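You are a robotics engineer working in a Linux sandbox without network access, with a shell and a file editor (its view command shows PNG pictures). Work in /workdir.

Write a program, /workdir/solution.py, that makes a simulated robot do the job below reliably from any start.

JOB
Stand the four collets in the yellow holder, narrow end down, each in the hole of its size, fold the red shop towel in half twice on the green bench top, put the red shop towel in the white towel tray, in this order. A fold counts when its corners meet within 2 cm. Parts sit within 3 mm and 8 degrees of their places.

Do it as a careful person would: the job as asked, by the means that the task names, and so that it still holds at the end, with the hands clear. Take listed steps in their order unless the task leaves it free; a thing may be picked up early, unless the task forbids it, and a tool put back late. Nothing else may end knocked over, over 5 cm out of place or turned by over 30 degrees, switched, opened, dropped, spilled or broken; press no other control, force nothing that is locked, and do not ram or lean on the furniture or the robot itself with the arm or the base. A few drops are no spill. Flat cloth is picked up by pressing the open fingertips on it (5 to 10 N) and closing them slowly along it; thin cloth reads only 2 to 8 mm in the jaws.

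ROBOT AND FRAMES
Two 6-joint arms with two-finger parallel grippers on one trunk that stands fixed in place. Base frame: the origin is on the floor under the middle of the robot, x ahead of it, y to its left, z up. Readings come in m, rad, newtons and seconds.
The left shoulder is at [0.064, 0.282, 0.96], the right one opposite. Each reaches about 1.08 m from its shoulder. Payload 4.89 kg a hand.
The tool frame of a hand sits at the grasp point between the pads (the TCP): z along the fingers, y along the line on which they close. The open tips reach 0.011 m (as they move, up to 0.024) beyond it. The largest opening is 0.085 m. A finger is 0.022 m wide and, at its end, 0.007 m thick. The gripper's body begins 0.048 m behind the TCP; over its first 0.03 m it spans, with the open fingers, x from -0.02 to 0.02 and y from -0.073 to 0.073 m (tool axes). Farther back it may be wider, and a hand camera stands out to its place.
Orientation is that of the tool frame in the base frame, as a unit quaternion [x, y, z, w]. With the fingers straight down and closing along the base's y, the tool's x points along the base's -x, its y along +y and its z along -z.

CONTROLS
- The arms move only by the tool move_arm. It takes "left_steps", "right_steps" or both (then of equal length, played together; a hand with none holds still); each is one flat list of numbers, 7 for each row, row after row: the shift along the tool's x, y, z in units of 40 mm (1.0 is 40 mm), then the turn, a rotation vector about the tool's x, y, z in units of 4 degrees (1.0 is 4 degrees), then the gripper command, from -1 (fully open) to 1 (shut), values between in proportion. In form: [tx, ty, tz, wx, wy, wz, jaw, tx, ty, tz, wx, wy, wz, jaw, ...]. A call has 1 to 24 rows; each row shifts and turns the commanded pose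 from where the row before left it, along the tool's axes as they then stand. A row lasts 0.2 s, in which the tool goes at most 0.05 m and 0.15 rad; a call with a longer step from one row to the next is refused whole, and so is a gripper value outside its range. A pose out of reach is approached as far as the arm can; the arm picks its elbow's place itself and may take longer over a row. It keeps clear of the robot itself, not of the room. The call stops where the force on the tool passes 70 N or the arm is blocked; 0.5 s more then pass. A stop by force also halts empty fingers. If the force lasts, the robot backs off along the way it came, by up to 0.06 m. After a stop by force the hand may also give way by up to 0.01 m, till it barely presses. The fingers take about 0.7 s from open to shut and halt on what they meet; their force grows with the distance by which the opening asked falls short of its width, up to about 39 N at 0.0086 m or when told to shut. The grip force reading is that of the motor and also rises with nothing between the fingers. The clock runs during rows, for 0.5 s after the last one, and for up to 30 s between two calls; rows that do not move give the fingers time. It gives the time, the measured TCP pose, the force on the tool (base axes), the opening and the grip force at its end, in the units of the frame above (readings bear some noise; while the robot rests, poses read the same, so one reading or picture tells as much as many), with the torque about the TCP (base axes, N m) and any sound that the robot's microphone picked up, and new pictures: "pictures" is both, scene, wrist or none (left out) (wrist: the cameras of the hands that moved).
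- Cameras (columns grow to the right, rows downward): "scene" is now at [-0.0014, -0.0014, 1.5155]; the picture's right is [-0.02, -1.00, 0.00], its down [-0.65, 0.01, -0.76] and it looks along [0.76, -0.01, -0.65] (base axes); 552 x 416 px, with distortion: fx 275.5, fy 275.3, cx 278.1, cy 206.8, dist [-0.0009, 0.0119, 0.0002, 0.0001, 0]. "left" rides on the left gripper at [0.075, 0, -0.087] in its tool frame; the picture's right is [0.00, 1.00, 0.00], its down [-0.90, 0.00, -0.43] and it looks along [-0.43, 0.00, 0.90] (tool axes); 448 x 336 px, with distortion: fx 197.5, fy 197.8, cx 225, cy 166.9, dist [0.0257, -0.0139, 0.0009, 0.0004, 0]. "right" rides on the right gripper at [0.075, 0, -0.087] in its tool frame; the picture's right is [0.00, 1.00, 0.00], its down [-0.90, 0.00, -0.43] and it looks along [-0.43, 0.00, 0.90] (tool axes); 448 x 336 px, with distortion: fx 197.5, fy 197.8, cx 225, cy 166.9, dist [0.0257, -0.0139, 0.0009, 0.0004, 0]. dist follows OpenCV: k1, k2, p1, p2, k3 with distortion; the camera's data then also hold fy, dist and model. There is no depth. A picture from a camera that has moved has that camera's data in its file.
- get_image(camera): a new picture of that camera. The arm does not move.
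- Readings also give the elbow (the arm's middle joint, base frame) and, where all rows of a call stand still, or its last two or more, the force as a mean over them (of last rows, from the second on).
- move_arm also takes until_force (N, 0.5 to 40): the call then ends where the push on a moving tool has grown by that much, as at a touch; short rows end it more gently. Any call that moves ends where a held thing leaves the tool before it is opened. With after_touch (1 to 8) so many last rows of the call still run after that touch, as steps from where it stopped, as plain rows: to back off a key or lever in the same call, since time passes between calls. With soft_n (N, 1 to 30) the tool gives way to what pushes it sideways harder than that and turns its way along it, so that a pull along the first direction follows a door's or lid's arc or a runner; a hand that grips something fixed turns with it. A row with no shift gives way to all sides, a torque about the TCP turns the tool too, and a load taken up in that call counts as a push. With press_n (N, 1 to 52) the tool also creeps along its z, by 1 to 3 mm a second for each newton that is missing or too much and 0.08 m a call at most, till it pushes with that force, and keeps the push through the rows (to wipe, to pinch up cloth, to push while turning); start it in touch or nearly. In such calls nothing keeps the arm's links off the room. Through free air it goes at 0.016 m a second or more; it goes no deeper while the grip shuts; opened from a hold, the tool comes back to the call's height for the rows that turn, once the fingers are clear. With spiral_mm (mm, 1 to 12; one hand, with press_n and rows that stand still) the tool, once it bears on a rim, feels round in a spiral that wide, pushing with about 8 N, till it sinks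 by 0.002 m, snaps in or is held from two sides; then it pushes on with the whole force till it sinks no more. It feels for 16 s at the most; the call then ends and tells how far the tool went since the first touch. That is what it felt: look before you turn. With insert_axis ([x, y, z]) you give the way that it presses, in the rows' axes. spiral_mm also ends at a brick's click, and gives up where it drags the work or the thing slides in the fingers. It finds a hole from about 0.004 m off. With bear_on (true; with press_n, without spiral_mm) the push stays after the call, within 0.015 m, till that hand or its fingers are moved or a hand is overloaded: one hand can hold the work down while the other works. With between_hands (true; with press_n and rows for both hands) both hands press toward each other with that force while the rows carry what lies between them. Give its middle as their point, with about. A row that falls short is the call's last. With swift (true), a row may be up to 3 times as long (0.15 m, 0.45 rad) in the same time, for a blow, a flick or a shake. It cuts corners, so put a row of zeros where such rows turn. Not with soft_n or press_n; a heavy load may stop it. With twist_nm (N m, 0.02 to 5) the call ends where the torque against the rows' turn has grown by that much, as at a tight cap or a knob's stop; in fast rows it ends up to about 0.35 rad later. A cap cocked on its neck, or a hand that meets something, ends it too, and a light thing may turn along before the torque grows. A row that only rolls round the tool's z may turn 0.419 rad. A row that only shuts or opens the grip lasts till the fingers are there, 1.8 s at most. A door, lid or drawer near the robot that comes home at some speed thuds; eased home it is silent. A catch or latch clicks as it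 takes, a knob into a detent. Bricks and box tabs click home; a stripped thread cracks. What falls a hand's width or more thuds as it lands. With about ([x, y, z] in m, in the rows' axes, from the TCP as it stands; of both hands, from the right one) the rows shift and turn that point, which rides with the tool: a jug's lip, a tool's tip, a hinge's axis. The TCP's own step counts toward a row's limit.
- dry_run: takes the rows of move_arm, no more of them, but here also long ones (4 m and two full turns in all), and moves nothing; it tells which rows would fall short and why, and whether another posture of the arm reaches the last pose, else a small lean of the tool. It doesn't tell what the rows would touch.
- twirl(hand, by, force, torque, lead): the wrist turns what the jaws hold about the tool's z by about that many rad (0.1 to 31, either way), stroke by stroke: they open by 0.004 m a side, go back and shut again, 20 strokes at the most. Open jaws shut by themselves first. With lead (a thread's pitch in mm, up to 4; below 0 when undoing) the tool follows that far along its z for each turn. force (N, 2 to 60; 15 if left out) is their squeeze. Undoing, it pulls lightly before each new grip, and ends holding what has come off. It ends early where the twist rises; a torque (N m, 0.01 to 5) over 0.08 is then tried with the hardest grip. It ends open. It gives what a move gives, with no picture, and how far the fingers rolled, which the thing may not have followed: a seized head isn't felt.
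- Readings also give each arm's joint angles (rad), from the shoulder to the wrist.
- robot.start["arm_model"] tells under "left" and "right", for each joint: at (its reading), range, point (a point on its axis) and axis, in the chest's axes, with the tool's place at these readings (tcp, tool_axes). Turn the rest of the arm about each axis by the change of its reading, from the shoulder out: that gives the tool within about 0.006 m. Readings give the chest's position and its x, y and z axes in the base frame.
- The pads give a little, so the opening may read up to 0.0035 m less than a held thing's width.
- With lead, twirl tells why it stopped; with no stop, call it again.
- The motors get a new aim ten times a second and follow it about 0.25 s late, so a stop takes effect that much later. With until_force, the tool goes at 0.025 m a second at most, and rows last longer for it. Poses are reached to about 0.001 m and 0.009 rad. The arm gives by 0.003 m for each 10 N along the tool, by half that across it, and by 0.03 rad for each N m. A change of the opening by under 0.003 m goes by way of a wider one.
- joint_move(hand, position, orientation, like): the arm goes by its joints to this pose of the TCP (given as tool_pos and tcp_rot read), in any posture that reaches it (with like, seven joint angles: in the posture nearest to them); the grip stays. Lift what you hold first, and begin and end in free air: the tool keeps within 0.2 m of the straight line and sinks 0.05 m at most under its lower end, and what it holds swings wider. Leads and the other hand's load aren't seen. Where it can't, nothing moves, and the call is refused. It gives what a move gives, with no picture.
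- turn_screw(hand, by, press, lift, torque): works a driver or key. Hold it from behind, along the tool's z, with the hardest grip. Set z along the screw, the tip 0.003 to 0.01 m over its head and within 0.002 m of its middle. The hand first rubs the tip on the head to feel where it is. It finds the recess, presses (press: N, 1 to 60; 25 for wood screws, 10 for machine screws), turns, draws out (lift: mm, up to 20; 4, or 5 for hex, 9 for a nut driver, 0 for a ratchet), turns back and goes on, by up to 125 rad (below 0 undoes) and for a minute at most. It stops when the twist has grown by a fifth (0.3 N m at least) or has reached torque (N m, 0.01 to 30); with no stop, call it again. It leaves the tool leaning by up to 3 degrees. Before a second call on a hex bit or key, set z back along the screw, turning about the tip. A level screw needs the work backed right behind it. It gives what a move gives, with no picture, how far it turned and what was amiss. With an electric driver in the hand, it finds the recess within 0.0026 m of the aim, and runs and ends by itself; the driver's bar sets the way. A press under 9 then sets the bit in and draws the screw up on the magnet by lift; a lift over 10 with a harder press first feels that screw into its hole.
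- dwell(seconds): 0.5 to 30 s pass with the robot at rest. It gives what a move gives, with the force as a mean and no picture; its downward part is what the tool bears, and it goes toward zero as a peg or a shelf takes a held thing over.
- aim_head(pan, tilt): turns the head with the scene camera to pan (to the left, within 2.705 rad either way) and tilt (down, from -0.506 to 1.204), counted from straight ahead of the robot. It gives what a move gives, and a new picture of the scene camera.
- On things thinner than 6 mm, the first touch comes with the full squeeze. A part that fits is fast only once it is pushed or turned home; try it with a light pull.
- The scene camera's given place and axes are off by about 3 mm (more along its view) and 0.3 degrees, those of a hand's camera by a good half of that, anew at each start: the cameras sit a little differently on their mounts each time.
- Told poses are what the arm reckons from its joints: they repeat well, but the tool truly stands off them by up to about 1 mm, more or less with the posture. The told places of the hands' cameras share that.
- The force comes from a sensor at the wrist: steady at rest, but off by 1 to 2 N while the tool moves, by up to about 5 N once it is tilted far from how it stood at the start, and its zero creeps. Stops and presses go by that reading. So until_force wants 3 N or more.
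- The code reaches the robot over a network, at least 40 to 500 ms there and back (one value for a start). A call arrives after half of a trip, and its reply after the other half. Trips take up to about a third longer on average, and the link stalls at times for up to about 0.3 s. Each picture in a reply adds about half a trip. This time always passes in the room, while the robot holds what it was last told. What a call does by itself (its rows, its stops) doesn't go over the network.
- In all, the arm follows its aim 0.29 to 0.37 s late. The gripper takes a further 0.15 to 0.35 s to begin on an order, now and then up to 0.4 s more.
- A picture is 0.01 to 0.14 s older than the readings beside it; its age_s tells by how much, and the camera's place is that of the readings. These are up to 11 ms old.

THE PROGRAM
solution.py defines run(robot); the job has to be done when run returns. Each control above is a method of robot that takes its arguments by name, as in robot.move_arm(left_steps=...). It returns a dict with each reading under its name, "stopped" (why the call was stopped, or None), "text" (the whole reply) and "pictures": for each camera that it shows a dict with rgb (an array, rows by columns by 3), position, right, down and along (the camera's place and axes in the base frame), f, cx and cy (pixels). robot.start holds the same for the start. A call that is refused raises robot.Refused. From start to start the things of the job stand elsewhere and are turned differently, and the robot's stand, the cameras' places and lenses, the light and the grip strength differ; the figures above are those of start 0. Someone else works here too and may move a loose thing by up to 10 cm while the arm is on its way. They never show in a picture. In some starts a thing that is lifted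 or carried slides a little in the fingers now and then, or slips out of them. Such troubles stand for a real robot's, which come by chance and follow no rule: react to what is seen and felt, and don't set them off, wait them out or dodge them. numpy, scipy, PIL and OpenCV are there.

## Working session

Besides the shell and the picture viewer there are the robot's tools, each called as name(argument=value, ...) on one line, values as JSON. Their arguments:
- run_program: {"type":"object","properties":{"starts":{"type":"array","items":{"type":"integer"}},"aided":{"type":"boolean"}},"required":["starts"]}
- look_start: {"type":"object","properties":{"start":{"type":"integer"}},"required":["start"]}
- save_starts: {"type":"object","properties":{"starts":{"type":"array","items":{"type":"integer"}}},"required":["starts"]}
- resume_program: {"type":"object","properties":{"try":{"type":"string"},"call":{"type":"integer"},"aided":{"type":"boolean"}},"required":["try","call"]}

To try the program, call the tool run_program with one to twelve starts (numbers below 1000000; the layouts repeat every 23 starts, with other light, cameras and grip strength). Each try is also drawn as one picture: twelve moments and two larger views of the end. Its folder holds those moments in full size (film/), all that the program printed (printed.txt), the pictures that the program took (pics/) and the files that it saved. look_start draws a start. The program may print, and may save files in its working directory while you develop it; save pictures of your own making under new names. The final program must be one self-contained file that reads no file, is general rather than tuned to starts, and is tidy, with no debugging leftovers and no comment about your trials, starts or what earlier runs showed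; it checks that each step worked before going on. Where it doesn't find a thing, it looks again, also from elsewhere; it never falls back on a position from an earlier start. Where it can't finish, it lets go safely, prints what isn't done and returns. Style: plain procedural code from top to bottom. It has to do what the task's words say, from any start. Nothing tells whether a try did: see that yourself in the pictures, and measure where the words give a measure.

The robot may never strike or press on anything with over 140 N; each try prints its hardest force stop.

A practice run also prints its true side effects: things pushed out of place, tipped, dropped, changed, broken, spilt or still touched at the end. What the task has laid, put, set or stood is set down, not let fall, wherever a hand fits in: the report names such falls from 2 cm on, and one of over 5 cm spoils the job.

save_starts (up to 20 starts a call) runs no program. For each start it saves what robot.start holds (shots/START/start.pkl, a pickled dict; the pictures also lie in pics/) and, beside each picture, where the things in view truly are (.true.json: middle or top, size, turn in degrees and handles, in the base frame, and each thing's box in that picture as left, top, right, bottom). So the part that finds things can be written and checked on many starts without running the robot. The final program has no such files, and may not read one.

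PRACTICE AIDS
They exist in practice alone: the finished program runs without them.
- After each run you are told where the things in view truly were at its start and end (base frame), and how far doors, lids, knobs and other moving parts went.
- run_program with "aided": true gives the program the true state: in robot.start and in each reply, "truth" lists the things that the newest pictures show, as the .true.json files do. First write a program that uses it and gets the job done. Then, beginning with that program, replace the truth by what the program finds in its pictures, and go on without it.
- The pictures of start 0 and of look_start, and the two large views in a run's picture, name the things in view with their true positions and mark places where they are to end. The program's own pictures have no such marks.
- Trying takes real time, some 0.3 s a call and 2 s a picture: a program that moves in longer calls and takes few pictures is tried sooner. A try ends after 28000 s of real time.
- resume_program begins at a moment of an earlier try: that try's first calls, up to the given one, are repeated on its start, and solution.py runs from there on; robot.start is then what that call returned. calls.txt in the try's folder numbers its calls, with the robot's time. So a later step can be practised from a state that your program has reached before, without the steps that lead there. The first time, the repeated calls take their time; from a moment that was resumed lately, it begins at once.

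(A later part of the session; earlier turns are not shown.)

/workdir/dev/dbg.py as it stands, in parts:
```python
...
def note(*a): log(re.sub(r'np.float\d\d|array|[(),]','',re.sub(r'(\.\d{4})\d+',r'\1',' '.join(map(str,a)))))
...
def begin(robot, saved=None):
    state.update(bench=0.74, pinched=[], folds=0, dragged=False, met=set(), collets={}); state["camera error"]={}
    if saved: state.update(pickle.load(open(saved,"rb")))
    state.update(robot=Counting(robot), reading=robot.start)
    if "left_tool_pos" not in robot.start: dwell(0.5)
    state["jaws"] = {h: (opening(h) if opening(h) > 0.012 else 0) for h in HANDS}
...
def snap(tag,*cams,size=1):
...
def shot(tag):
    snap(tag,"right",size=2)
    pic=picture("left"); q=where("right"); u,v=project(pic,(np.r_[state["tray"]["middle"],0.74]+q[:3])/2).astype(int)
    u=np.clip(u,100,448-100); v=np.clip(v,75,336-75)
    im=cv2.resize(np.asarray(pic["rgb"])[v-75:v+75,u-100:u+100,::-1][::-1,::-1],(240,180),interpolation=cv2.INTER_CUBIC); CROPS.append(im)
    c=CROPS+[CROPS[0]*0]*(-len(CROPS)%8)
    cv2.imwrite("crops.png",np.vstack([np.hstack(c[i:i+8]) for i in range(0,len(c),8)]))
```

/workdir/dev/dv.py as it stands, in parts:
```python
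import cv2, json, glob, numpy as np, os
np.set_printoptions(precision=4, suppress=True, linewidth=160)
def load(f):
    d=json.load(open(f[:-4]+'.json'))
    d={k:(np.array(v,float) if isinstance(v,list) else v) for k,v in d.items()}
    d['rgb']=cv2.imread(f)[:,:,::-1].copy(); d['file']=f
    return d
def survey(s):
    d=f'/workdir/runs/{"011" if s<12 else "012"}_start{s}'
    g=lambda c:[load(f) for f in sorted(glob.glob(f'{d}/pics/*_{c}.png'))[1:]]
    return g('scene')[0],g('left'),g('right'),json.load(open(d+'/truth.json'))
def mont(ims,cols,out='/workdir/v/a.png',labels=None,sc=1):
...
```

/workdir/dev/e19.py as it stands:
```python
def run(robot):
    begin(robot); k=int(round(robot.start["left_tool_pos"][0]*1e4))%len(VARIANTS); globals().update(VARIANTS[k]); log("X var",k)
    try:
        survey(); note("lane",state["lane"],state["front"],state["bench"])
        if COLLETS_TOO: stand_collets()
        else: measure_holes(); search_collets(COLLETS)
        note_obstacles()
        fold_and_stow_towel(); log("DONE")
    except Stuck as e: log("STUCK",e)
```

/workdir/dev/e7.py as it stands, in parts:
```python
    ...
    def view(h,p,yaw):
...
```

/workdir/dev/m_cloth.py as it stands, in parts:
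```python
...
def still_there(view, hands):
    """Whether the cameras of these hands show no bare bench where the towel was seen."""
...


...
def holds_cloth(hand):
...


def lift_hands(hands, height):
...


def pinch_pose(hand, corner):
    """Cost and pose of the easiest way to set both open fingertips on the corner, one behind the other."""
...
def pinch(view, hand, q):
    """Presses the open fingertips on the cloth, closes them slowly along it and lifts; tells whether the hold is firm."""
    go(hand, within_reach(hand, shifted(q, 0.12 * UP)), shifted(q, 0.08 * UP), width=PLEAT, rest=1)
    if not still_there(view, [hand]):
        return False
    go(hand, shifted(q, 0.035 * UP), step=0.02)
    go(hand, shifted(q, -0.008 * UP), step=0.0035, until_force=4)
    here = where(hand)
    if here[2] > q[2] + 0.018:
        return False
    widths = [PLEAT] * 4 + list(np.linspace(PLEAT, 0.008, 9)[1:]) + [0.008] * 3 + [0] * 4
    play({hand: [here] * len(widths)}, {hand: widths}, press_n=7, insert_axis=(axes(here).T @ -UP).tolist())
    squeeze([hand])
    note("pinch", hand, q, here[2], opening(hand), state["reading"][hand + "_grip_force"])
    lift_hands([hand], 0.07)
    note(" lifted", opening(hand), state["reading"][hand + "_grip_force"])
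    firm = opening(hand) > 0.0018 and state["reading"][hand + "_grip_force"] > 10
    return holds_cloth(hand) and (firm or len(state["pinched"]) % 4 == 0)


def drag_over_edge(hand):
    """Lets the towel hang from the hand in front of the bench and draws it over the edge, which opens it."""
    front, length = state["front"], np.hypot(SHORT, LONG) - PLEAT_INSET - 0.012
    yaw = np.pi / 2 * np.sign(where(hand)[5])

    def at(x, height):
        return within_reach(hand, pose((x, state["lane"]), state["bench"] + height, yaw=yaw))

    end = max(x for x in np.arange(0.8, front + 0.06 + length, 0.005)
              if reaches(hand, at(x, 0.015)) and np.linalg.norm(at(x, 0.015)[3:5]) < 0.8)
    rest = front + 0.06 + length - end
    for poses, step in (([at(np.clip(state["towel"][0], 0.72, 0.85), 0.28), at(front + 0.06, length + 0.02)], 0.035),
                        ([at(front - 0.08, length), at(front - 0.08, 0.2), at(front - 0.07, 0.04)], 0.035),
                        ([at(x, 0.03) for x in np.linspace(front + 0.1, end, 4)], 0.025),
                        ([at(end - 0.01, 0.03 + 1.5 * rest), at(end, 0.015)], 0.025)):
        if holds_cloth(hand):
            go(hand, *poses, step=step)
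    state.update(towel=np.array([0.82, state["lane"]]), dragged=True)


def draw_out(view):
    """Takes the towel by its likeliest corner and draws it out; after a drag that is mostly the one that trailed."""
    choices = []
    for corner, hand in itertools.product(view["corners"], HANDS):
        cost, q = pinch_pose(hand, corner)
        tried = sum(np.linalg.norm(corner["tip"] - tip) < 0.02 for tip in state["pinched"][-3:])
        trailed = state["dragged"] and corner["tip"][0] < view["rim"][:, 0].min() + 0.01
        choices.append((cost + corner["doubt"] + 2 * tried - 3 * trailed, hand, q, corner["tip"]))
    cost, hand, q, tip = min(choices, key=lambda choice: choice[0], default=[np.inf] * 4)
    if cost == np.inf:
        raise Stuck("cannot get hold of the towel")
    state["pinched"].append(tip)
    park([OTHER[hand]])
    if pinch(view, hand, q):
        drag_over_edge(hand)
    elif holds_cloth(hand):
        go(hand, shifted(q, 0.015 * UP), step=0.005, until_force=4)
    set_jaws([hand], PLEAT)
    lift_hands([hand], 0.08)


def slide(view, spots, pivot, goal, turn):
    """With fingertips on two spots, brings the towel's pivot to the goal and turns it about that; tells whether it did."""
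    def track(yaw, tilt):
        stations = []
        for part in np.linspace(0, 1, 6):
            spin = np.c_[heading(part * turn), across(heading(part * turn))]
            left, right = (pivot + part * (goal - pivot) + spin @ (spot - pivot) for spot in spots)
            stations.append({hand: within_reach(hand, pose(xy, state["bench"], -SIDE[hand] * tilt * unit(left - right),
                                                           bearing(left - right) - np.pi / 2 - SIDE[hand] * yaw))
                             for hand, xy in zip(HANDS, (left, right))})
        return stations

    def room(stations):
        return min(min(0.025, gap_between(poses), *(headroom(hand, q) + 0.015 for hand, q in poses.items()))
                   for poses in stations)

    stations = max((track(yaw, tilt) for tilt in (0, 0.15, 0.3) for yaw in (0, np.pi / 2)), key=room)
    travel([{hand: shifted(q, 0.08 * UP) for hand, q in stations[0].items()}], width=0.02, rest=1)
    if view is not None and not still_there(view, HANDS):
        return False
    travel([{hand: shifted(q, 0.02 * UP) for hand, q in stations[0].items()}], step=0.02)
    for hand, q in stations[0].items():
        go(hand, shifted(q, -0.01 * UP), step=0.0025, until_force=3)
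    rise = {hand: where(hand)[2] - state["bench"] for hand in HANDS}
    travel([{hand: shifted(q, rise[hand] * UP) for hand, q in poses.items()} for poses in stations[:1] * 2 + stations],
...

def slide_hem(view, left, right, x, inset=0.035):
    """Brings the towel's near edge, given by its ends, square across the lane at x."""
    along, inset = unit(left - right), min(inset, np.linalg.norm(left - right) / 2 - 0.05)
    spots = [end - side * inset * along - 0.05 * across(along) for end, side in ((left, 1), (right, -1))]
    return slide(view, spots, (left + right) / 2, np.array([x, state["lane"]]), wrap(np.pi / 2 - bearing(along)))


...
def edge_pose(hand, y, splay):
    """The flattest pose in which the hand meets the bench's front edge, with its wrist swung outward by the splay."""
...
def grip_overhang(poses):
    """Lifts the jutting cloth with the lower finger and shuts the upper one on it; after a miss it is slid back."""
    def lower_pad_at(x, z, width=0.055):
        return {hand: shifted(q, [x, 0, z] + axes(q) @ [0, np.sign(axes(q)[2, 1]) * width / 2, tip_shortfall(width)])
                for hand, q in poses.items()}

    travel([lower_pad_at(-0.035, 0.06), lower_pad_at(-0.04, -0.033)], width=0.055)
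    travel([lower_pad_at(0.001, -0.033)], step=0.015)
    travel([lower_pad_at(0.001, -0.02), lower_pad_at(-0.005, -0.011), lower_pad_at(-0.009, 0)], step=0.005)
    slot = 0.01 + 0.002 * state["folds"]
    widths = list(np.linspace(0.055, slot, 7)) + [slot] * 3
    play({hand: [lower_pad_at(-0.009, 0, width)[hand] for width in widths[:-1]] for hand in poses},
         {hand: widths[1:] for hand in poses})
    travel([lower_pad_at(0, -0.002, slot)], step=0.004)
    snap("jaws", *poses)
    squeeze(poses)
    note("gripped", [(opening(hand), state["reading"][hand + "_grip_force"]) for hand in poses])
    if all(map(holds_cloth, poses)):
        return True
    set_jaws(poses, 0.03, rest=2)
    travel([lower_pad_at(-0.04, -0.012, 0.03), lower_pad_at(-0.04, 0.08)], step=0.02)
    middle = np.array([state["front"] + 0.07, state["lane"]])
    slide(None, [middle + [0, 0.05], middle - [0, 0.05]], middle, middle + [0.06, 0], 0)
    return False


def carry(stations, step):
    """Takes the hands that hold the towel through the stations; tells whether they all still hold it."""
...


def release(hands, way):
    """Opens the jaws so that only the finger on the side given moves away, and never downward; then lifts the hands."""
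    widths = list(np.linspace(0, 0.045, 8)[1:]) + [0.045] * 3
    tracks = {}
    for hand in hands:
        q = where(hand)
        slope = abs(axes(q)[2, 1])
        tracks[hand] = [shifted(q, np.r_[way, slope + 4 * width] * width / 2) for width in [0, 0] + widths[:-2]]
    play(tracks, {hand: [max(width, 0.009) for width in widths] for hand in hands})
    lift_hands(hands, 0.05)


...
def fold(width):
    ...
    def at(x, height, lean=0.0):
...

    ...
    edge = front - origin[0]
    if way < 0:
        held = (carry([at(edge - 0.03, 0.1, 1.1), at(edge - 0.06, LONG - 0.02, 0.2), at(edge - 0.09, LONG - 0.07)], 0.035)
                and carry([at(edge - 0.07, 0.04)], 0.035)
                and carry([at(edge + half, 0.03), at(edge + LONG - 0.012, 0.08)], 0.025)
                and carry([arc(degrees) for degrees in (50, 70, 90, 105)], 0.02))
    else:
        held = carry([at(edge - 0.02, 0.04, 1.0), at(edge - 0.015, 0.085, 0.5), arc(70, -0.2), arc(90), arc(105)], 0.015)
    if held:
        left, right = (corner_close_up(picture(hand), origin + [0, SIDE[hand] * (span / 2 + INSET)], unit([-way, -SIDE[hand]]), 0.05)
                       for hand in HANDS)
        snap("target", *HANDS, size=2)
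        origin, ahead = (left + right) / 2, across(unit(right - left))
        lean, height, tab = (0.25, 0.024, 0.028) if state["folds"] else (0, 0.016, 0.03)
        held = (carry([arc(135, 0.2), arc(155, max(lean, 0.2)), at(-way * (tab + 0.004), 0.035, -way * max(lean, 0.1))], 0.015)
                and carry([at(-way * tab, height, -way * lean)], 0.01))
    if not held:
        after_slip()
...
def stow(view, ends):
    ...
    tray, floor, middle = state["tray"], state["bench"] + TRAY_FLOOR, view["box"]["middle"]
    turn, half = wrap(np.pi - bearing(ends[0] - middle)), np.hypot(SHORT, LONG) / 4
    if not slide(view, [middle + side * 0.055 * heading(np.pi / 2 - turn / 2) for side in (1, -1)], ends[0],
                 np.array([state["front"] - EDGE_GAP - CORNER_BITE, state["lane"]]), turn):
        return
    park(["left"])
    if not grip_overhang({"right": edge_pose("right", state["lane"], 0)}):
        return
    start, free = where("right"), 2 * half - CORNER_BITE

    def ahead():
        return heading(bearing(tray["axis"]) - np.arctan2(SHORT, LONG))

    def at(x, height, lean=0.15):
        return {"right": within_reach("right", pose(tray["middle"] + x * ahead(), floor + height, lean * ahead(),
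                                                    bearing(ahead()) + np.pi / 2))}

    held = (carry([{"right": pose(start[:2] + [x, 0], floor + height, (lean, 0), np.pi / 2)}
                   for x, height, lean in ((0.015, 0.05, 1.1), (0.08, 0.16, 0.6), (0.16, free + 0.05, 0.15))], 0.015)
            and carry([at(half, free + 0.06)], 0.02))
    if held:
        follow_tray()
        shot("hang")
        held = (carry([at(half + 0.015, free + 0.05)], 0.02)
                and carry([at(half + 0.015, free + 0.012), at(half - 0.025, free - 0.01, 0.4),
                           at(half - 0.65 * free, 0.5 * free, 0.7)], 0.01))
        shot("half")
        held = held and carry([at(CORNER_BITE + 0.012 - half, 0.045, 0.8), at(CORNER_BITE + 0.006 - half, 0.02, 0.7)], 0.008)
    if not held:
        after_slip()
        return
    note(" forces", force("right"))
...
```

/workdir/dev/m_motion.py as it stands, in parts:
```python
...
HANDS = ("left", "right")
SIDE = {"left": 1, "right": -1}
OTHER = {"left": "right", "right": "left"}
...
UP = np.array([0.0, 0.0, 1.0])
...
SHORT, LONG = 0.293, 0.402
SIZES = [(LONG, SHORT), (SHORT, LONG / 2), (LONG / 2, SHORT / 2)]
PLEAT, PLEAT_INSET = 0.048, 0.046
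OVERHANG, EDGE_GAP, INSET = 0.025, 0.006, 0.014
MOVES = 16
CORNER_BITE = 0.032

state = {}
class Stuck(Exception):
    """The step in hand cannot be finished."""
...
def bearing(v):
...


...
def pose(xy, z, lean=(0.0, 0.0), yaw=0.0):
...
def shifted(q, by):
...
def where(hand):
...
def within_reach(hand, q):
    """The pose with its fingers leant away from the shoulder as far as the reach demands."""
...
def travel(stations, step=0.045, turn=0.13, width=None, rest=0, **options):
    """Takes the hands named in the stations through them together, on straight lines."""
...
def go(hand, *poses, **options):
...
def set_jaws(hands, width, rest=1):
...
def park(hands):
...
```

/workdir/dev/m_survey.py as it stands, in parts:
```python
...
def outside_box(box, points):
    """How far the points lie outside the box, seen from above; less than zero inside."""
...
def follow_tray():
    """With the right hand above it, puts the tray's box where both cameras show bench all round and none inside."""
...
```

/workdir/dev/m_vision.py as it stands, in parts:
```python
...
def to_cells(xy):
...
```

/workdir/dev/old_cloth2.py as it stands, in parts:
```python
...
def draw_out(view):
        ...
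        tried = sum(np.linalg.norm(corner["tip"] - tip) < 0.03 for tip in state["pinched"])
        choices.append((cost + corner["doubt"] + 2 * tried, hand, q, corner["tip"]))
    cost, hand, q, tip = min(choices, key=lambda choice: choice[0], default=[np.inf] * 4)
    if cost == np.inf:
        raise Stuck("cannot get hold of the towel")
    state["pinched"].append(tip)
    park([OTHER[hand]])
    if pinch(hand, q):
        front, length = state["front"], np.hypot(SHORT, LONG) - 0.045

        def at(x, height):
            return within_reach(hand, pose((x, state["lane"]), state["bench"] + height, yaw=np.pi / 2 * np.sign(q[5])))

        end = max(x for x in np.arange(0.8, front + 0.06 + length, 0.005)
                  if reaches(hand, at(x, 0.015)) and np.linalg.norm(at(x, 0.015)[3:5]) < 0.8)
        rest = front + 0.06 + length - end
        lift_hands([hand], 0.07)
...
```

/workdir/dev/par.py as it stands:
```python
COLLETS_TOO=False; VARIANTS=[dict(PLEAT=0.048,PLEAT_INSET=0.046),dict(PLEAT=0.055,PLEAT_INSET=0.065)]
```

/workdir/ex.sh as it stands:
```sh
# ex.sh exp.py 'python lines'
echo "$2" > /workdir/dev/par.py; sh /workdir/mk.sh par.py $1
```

View /workdir/v/a.png

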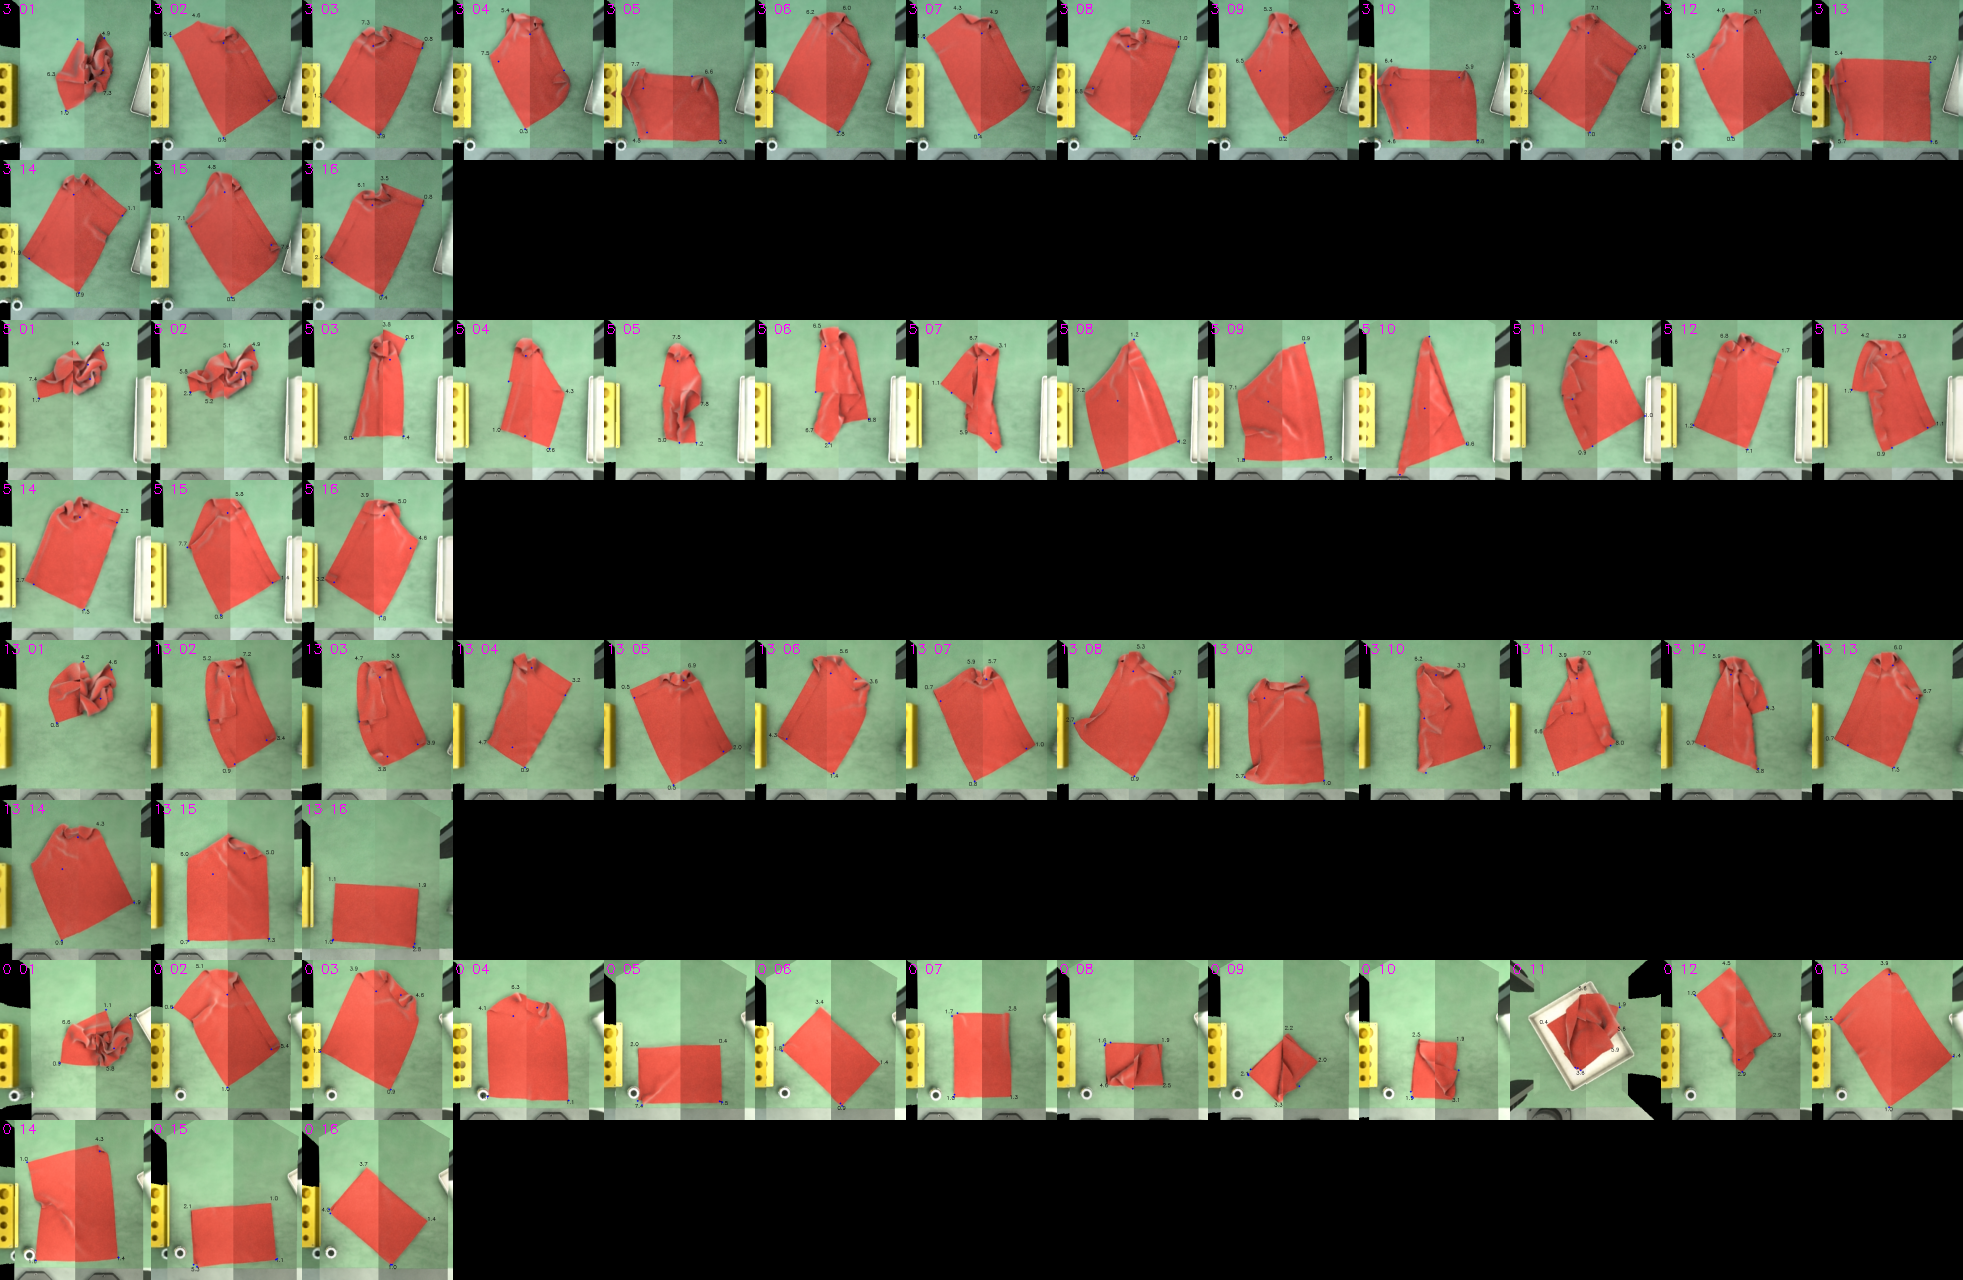

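```bash
cd /workdir && grep -h gripped runs/041_*/log.txt | awk '{$1="";print}' | sort | tr '\n' ';' | cut -c1-1500; cp dev/m_cloth.py dev/old_cloth3.py; python3 - <<'P'
p='/workdir/dev/m_cloth.py'; s=open(p).read()
a=s.index('def draw_out(view):'); b=s.index('def slide(view, spots')
s=s[:a]+'''def press_along(view, stations):
    """Sets the fingertips on the cloth at the first station and slides it through the others; tells whether it did."""
    hands = list(stations[0])
    travel([{hand: within_reach(hand, shifted(q, 0.08 * UP)) for hand, q in stations[0].items()}], width=0.02, rest=1)
    if view is not None and not still_there(view, hands):
        return False
    travel([{hand: shifted(q, 0.02 * UP) for hand, q in stations[0].items()}], step=0.02)
    for hand, q in stations[0].items():
        go(hand, shifted(q, -0.01 * UP), step=0.0025, until_force=3)
    rise = {hand: where(hand)[2] - state["bench"] for hand in hands}
    travel([{hand: shifted(q, rise[hand] * UP) for hand, q in poses.items()} for poses in stations[:1] * 2 + stations],
           step=0.012, turn=0.08, press_n=5)
    note("slide", [stations[-1][hand] - stations[0][hand] for hand in hands], list(rise.values()))
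    lift_hands(hands, 0.04)
    return True


def faces_edge(corner):
    return corner["tip"][0] < state["front"] + 0.11 and corner["inward"][0] > 0.8


def way_to_edge(view, hand, corner):
    """Poses that slide the corner up to the bench's edge, or from there over it; None where that way is not free."""
    spot = corner["tip"] + LEAD * corner["inward"]
    goal = np.array([state["front"] + LEAD + (-EDGE_GAP - CORNER_BITE if faces_edge(corner) else 0.04),
                     np.clip(corner["tip"][1], state["lane"] - 0.1, state["lane"] + 0.1)])
    path = np.linspace(spot, goal, 12)
    ahead = path[np.linalg.norm(path - spot, axis=1) > LEAD + 0.02]
    if (spot[0] < state["front"] + 0.012 or corner["inward"][0] < -0.3
            or any(view["mask"][row, col] for col, row in to_cells(ahead).astype(int))
            or min(outside_box(state[name], path).min() for name in ("holder", "tray")) < 0.05):
        return None
    return [within_reach(hand, pose(xy, state["bench"], yaw=yaw))
            for xy, yaw in zip(path, np.linspace(bearing(corner["inward"]), 0, 12))]


def draw_out(view):
    """Takes the towel by its likeliest corner and draws it out; after a drag that is mostly the one that trailed.

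    A pleat leaves a crease, so the corner is slid over the bench's edge and gripped flat wherever that can be done.
    """
    choices = []
    for corner, hand in itertools.product(view["corners"], HANDS):
        track = way_to_edge(view, hand, corner)
        cost, q = (np.linalg.norm(track[0][3:5]) - SIDE[hand] * track[0][1] - 3, None) if track else pinch_pose(hand, corner)
        tried = sum(np.linalg.norm(corner["tip"] - tip) < 0.02 for tip in state["tried"])
        trailed = state["dragged"] and corner["tip"][0] < view["rim"][:, 0].min() + 0.01
        choices.append((cost + corner["doubt"] + 2 * tried - 3 * trailed, hand, corner, track, q))
    cost, hand, corner, track, q = min(choices, key=lambda choice: choice[0], default=[np.inf] * 5)
    if cost == np.inf:
        raise Stuck("cannot get hold of the towel")
    state["tried"].append(corner["tip"])
    park([OTHER[hand]])
    if not track:
        pinch(view, hand, q)
    elif press_along(view, [{hand: q} for q in track]):
        state["towel"] = state["towel"] + (track[-1] - track[0])[:2] / 2
        if faces_edge(corner) and grip_overhang({hand: edge_pose(hand, track[-1][1], 0)}):
            lift_from_edge(hand)
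    if holds_cloth(hand):
        drag_over_edge(hand)


'''+s[b:]
a=s.index('''    stations = max((track(yaw, tilt)'''); b=s.index('def slide_hem')
s=s[:a]+'''    return press_along(view, max((track(yaw, tilt) for tilt in (0, 0.15, 0.3) for yaw in (0, np.pi / 2)), key=room))


'''+s[b:]
s=s.replace('''    state.update(towel=np.array([0.82, state["lane"]]), dragged=True)
''','''    set_jaws([hand], PLEAT)
    lift_hands([hand], 0.08)
    state.update(towel=np.array([0.82, state["lane"]]), dragged=True, tried=[])
''')
s=s.replace('''        drag_over_edge(hand)
        set_jaws([hand], PLEAT)
        lift_hands([hand], 0.08)
''','''        drag_over_edge(hand)
''')
s=s.replace('''and lifts; tells whether the hold is firm."""''','''and lifts; a weak hold is set down again."""''')
s=s.replace('''    if not still_there(view, [hand]):
        return False
    go(hand, shifted(q, 0.035''','''    if not still_there(view, [hand]):
        return
    go(hand, shifted(q, 0.035''')
s=s.replace('''    if here[2] > q[2] + 0.018:
        return False
''','''    if here[2] > q[2] + 0.018:
        lift_hands([hand], 0.08)
        return
''')
s=s.replace('''    return holds_cloth(hand) and (firm or len(state["pinched"]) % 4 == 0)
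''','''    if holds_cloth(hand) and not firm and len(state["tried"]) < 4:
        go(hand, shifted(q, 0.015 * UP), step=0.005, until_force=4)
        set_jaws([hand], PLEAT)
        lift_hands([hand], 0.08)
''')
s=s.replace('''def release(hands, way):''','''def lift_from_edge(hand):
    """Raises the corner held at the bench's edge to above the bench."""
    start = where(hand)
    return carry([{hand: pose(start[:2] + [x, 0], state["bench"] + height, (lean, 0), start[5])}
                  for x, height, lean in ((0.015, 0.055, 1.1), (0.08, 0.165, 0.6), (0.16, 0.27, 0.15))], 0.015)


def release(hands, way):''')
s=s.replace('''    start, free = where("right"), 2 * half - CORNER_BITE
''','''    free = 2 * half - CORNER_BITE
''')
a=s.index('''    held = (carry([{"right": pose(start[:2]'''); b=s.index('''    if held:
        follow_tray()''')
s=s[:a]+'''    held = lift_from_edge("right") and carry([at(half, free + 0.06)], 0.02)
'''+s[b:]
s=s.replace('''        follow_tray()
''','''        follow_tray()
        park(["left"])
''')
for t in ("hang","half","down","free"): s=s.replace(f'shot("{t}")',f'snap("{t}", "right", size=2)')
s=s.replace('''    middle = np.array([state["front"] + 0.07, state["lane"]])''','''    middle = np.array([state["front"] + 0.07, np.mean([q[1] for q in poses.values()])])''')
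open(p,'w').write(s)
p='/workdir/dev/m_motion.py'; s=open(p).read()
s=s.replace("CORNER_BITE = 0.032","CORNER_BITE, LEAD = 0.032, 0.054").replace("PLEAT, PLEAT_INSET = 0.048, 0.046","PLEAT, PLEAT_INSET = 0.046, 0.042")
open(p,'w').write(s)
p='/workdir/dev/dbg.py'; s=open(p).read()
s=s.replace("pinched=[]","tried=[]"); open(p,'w').write(s)
p='/workdir/dev/m_cloth.py'; s=open(p).read()
s=s.replace("np.hypot(SHORT, LONG) - PLEAT_INSET - 0.012","np.hypot(SHORT, LONG) - 0.04"); open(p,'w').write(s)
P
sh ex.sh e19.py 'COLLETS_TOO=False; VARIANTS=[dict(MOVES=13)]'
```

```text
 gripped [0.0011 6.3 0.0021 22.2]; gripped [0.0015 41.1 0.0019 12.4]; gripped [0.0016 27.1 0.002 27.0]; gripped [0.0016 36.4 0.0016 35.4]; gripped [0.0017 38.5 0.0024 39.0]; gripped [0.0017 39.2 0.0017 38.9]; gripped [0.0019 21.8 0.0019 22.0]; gripped [0.0019 22.3 0.0019 22.8]; gripped [0.002 12.9 0.0017 38.4]; gripped [0.002 23.6 0.002 23.7]; gripped [0.002 26.1 0.002 25.8]; gripped [0.002 35.4 0.002 35.9]; gripped [0.002 40.9 0.0016 41.1]; gripped [0.0023 22.9 0.0032 4.6]; gripped [0.0023 40.9 0.0023 41.0]; gripped [0.0024 26.8 0.0027 8.1]; gripped [0.0024 35.3 0.0024 35.7]; gripped [0.0024 36.0 0.0068 18.9]; gripped [0.0024 40.5 0.0024 40.5]; gripped [0.0027 21.6 0.0027 8.0]; gripped [0.0031 38.7]; gripped [0.0032 2.7 0.0029 3.1]; gripped [0.004 35.7]; gripped [0.004 40.4]; gripped [0.0042 41.5]; gripped [0.0044 24.0]; gripped [0.0044 26.9]; gripped [0.0044 35.7]; gripped [0.0045 22.5]; gripped [0.0046 21.7];
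```

run_program(starts=[0,3,5,12,13,18], aided=true)

```text
start 0: the program ran to its end; ended at 417 s after 226 calls; force stops 0; side effects: none; picture: runs/042_start0/film.png
truly, at the start (base frame, m): large collet middle [0.672, 0.079, 0.763], turned 126.0 degrees; medium collet middle [0.766, 0.313, 0.76], turned 34.0 degrees; small collet middle [0.831, 0.218, 0.757], turned -157.0 degrees; tiny collet middle [0.978, 0.296, 0.756], turned 134.0 degrees; red shop towel middle [0.849, -0.184, 0.755], its own corners [[0.825, -0.226, 0.741], [0.932, -0.284, 0.773], [0.964, -0.197, 0.741], [0.773, -0.032, 0.741]], 32% lying open; green bench top top [0.97, -0.15, 0.74], turned -90.0 degrees
truly, at the end (base frame, m): large collet middle [0.672, 0.079, 0.763], turned 126.0 degrees; medium collet middle [0.766, 0.313, 0.76], turned 34.0 degrees; small collet middle [0.831, 0.218, 0.757], turned -157.0 degrees; tiny collet middle [0.978, 0.296, 0.756], turned 134.0 degrees; red shop towel middle [0.869, -0.482, 0.75], its own corners [[0.752, -0.458, 0.75], [0.742, -0.463, 0.745], [0.757, -0.454, 0.745], [0.783, -0.463, 0.76]], 26% lying open; green bench top top [0.97, -0.15, 0.74], turned -90.0 degrees; white towel tray top [0.87, -0.479, 0.744], turned -59.0 degrees; white towel tray middle [0.87, -0.479, 0.755], turned -59.0 degrees

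start 3: the program ran to its end; ended at 494 s after 249 calls; force stops 0; side effects: none; picture: runs/042_start3/film.png
truly, at the start (base frame, m): large collet middle [0.64, 0.268, 0.763], turned 144.0 degrees; medium collet middle [0.68, 0.47, 0.76], turned 31.0 degrees; small collet middle [0.866, 0.35, 0.757], turned 71.0 degrees; tiny collet middle [0.781, 0.49, 0.756], turned -66.0 degrees; red shop towel middle [0.887, 0.006, 0.758], its own corners [[0.89, -0.04, 0.741], [1.006, -0.044, 0.776], [1.001, 0.052, 0.741], [0.746, 0.094, 0.741]], 30% lying open; green bench top top [0.97, 0.0, 0.74], turned -90.0 degrees; white towel tray top [0.853, -0.293, 0.744], turned -106.0 degrees
truly, at the end (base frame, m): large collet middle [0.64, 0.268, 0.763], turned 144.0 degrees; medium collet middle [0.68, 0.47, 0.76], turned 31.0 degrees; small collet middle [0.866, 0.35, 0.757], turned 71.0 degrees; tiny collet middle [0.781, 0.49, 0.756], turned -66.0 degrees; red shop towel middle [0.847, -0.287, 0.748], its own corners [[0.785, -0.194, 0.754], [0.777, -0.183, 0.745], [0.777, -0.185, 0.747], [0.782, -0.187, 0.75]], 27% lying open; green bench top top [0.97, 0.0, 0.74], turned -90.0 degrees; white towel tray top [0.853, -0.293, 0.744], turned -106.0 degrees; white towel tray middle [0.853, -0.293, 0.755], turned -106.0 degrees

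start 5: the program ran to its end; ended at 455 s after 225 calls; force stops 0; side effects: none; picture: runs/042_start5/film.png
truly, at the start (base frame, m): large collet middle [0.929, 0.417, 0.763], turned 61.0 degrees; medium collet middle [0.966, 0.35, 0.76], turned 91.0 degrees; small collet middle [0.701, 0.311, 0.757], turned -153.0 degrees; tiny collet middle [0.849, 0.327, 0.756], turned -30.0 degrees; red shop towel middle [0.947, 0.004, 0.76], its own corners [[0.93, -0.048, 0.741], [1.032, -0.095, 0.777], [0.982, -0.041, 0.769], [0.861, 0.135, 0.741]], 25% lying open; green bench top top [0.97, -0.05, 0.74], turned -90.0 degrees; white towel tray top [0.783, -0.327, 0.744], turned -92.0 degrees; white towel tray middle [0.783, -0.327, 0.755], turned -92.0 degrees
truly, at the end (base frame, m): large collet middle [0.929, 0.417, 0.763], turned 61.0 degrees; medium collet middle [0.966, 0.35, 0.76], turned 91.0 degrees; small collet middle [0.701, 0.311, 0.757], turned -153.0 degrees; tiny collet middle [0.849, 0.327, 0.756], turned -30.0 degrees; red shop towel middle [0.78, -0.333, 0.748], its own corners [[0.688, -0.25, 0.75], [0.69, -0.251, 0.746], [0.7, -0.248, 0.745], [0.689, -0.259, 0.757]], 26% lying open; green bench top top [0.97, -0.05, 0.74], turned -90.0 degrees; white towel tray top [0.783, -0.327, 0.744], turned -92.0 degrees; white towel tray middle [0.783, -0.327, 0.755], turned -92.0 degrees

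start 12: the program ran to its end; ended at 411 s after 225 calls; force stops 0; side effects: none; picture: runs/042_start12/film.png
truly, at the start (base frame, m): large collet middle [0.751, 0.486, 0.763], turned -48.0 degrees; medium collet middle [0.882, 0.31, 0.76], turned -160.0 degrees; small collet middle [0.829, 0.375, 0.757], turned -20.0 degrees; red shop towel middle [0.869, 0.034, 0.758], its own corners [[0.85, -0.016, 0.741], [0.944, -0.085, 0.775], [0.957, 0.022, 0.741], [0.748, 0.162, 0.741]], 27% lying open; green bench top top [0.97, -0.05, 0.74], turned -90.0 degrees; white towel tray top [0.938, -0.407, 0.744], turned -108.0 degrees
truly, at the end (base frame, m): large collet middle [0.751, 0.486, 0.763], turned -48.0 degrees; medium collet middle [0.882, 0.31, 0.76], turned -160.0 degrees; small collet middle [0.829, 0.375, 0.757], turned -20.0 degrees; tiny collet middle [0.848, 0.181, 0.756], turned -123.0 degrees; red shop towel middle [0.935, -0.403, 0.748], its own corners [[0.87, -0.301, 0.75], [0.868, -0.298, 0.746], [0.87, -0.298, 0.745], [0.869, -0.309, 0.753]], 27% lying open; green bench top top [0.97, -0.05, 0.74], turned -90.0 degrees; white towel tray top [0.938, -0.407, 0.744], turned -108.0 degrees; white towel tray middle [0.938, -0.407, 0.755], turned -108.0 degrees

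start 13: the program ran to its end; ended at 432 s after 200 calls; force stops 0; side effects: none; picture: runs/042_start13/film.png
truly, at the start (base frame, m): large collet middle [0.932, 0.243, 0.763], turned -145.0 degrees; medium collet middle [0.801, 0.274, 0.76], turned -90.0 degrees; small collet middle [0.796, 0.355, 0.757], turned -126.0 degrees; tiny collet middle [0.711, 0.323, 0.756], turned 5.0 degrees; red shop towel middle [0.952, -0.097, 0.758], its own corners [[0.932, -0.147, 0.741], [1.036, -0.187, 0.776], [1.064, -0.088, 0.741], [0.845, 0.009, 0.741]], 31% lying open; green bench top top [0.97, -0.1, 0.74], turned -90.0 degrees; white towel tray top [0.819, -0.473, 0.744], turned -117.0 degrees
truly, at the end (base frame, m): large collet middle [0.932, 0.243, 0.763], turned -145.0 degrees; medium collet middle [0.801, 0.274, 0.76], turned -90.0 degrees; small collet middle [0.796, 0.355, 0.757], turned -126.0 degrees; tiny collet middle [0.711, 0.323, 0.756], turned 5.0 degrees; red shop towel middle [0.82, -0.475, 0.748], its own corners [[0.76, -0.373, 0.75], [0.778, -0.363, 0.745], [0.768, -0.365, 0.747], [0.768, -0.363, 0.749]], 27% lying open; green bench top top [0.97, -0.1, 0.74], turned -90.0 degrees; white towel tray top [0.819, -0.473, 0.744], turned -117.0 degrees; white towel tray middle [0.819, -0.473, 0.755], turned -117.0 degrees

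start 18: the program ran to its end; ended at 434 s after 201 calls; force stops 0; side effects: none; picture: runs/042_start18/film.png
truly, at the start (base frame, m): large collet middle [0.757, 0.229, 0.763], turned 123.0 degrees; medium collet middle [0.926, 0.413, 0.76], turned 175.0 degrees; small collet middle [0.778, 0.498, 0.757], turned -77.0 degrees; tiny collet middle [0.732, 0.347, 0.756], turned 135.0 degrees; red shop towel middle [0.915, -0.02, 0.757], its own corners [[0.912, -0.066, 0.741], [1.027, -0.073, 0.777], [1.039, 0.062, 0.741], [0.775, 0.072, 0.741]], 34% lying open; white towel tray top [0.817, -0.337, 0.744], turned -115.0 degrees; white towel tray middle [0.817, -0.337, 0.755], turned -115.0 degrees
truly, at the end (base frame, m): large collet middle [0.757, 0.229, 0.763], turned 123.0 degrees; medium collet middle [0.926, 0.413, 0.76], turned 175.0 degrees; small collet middle [0.778, 0.498, 0.757], turned -77.0 degrees; tiny collet middle [0.732, 0.347, 0.756], turned 135.0 degrees; red shop towel middle [0.815, -0.333, 0.748], its own corners [[0.761, -0.232, 0.753], [0.761, -0.22, 0.745], [0.759, -0.227, 0.747], [0.765, -0.226, 0.749]], 27% lying open; green bench top top [0.97, 0.0, 0.74], turned -90.0 degrees; white towel tray top [0.817, -0.337, 0.744], turned -115.0 degrees; white towel tray middle [0.817, -0.337, 0.755], turned -115.0 degrees
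```

```bash
cd /workdir; sh S.sh 042 | sed 's/@[0-9]*//g' | cut -c1-900;  python3 dev/ovs.py 0.42 042
```

```text
042_start0 X var 0 V01 V02 V03 V04 free(12,18) V05(12,18) [3 4 0.98 0.0275] V06(14,18) [4 4 0.97 0.0244] V07(13,19) [5 3 0.96 0.0351] jaws(14,19) down(56) free(31) V08(31) [4 1 0.97 0.0859] V09(31) [6 3 0.95 0.103] V10(31) [6 2 0.96 0.062] jaws(36) follow [-0. 0.003] 0.0 3328.0 hang(37) half(37) down(37) free(44) V11(44) [12 6 0.93 0.071] DONE t 416
042_start3 X var 0 V01 V02 V03 V04 V05 free(14,6) V06(14,6) [-1 7 0.98 0.0298] V07(14,5) [3 6 0.97 0.0304] V08(13,4) [4 5 0.97 0.0313] jaws(10,4) down(56) free(12) V09(12) [6 2 0.97 0.0393] V10(11) [6 2 0.97 0.0331] V11(11) [8 2 0.96 0.0513] jaws(10) follow [ 0.002 -0.004] 0.0 4083.0 hang(6) half(7) down(8) free(16) V12(16) [9 2 0.97 0.0423] DONE t 494
042_start5 X var 0 V01 V02 V03 V04 free(5,15) V05(5,15) [3 8 0.97 0.0275] V06(5,14) [4 8 0.96 0.0226] V07(4,14) [5 9 0.96 0.022] jaws(5,14) down(53) free(21) V08(21) [9 7 0.96 0.0211] V09(22) [9 4 0.97 0.0212] V10(21) [11 4 0.97 0.0267] jaws(22) follow [0.003 0.004] 6.9388e-18 3822.0 hang(19) half(20) down(21) free(20) V11(20) [15 1 0.96 0.0196] DONE t 454
042_start12 X var 0 V01 V02 V03 V04 free(6,5) V05(6,5) [2 8 0.97 0.027] V06(6,5) [3 7 0.97 0.0282] V07(6,4) [3 6 0.97 0.0266] jaws(8,4) down(53) free(8) V08(8) [7 2 0.98 0.0257] V09(8) [8 2 0.97 0.026] V10(8) [9 3 0.97 0.0372] jaws(6) follow [-0.002 0. ] 0.0 4997.0 hang(7) half(6) down(7) free(14) V11(14) [10 2 0.97 0.0253] DONE t 411
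042_start13 X var 0 V01 V02 V03 !!154:slip free(5,16) V04(5,16) [4 12 0.97 0.0316] V05(5,16) [7 11 0.96 0.0263] V06(5,16) [8 10 0.96 0.0284] jaws(5,17) down(52) free(18) V07(18) [12 6 0.96 0.0292] V08(20) [12 3 0.96 0.0273] V09(21) [12 6 0.97 0.0342] jaws(23) follow [-0.001 0.007] 0.0 4538.0 hang(25) half(24) down(24) free(21) V10(21) [20 7 0.95 0.0233] DONE t 431
042_start18 X var 0 V01 V02 V03 !!144:slip free(2,10) V04(2,10) [3 5 0.98 0.0342] V05(2,8) [3 5 0.97 0.0198] V06(2,6) [2 5 0.98 0.0286] jaws(3,8) down(52) free(11) V07(11) [8 2 0.98 0.0253] V08(10) [8 2 0.97 0.0266] V09(11) [9 1 0.97 0.0293] jaws(11) follow [-0.001 0. ] 0.0 4518.0 hang(9) half(9) down(9) free(14) V10(14) [13 5 0.96 0.0266] DONE t 434
```

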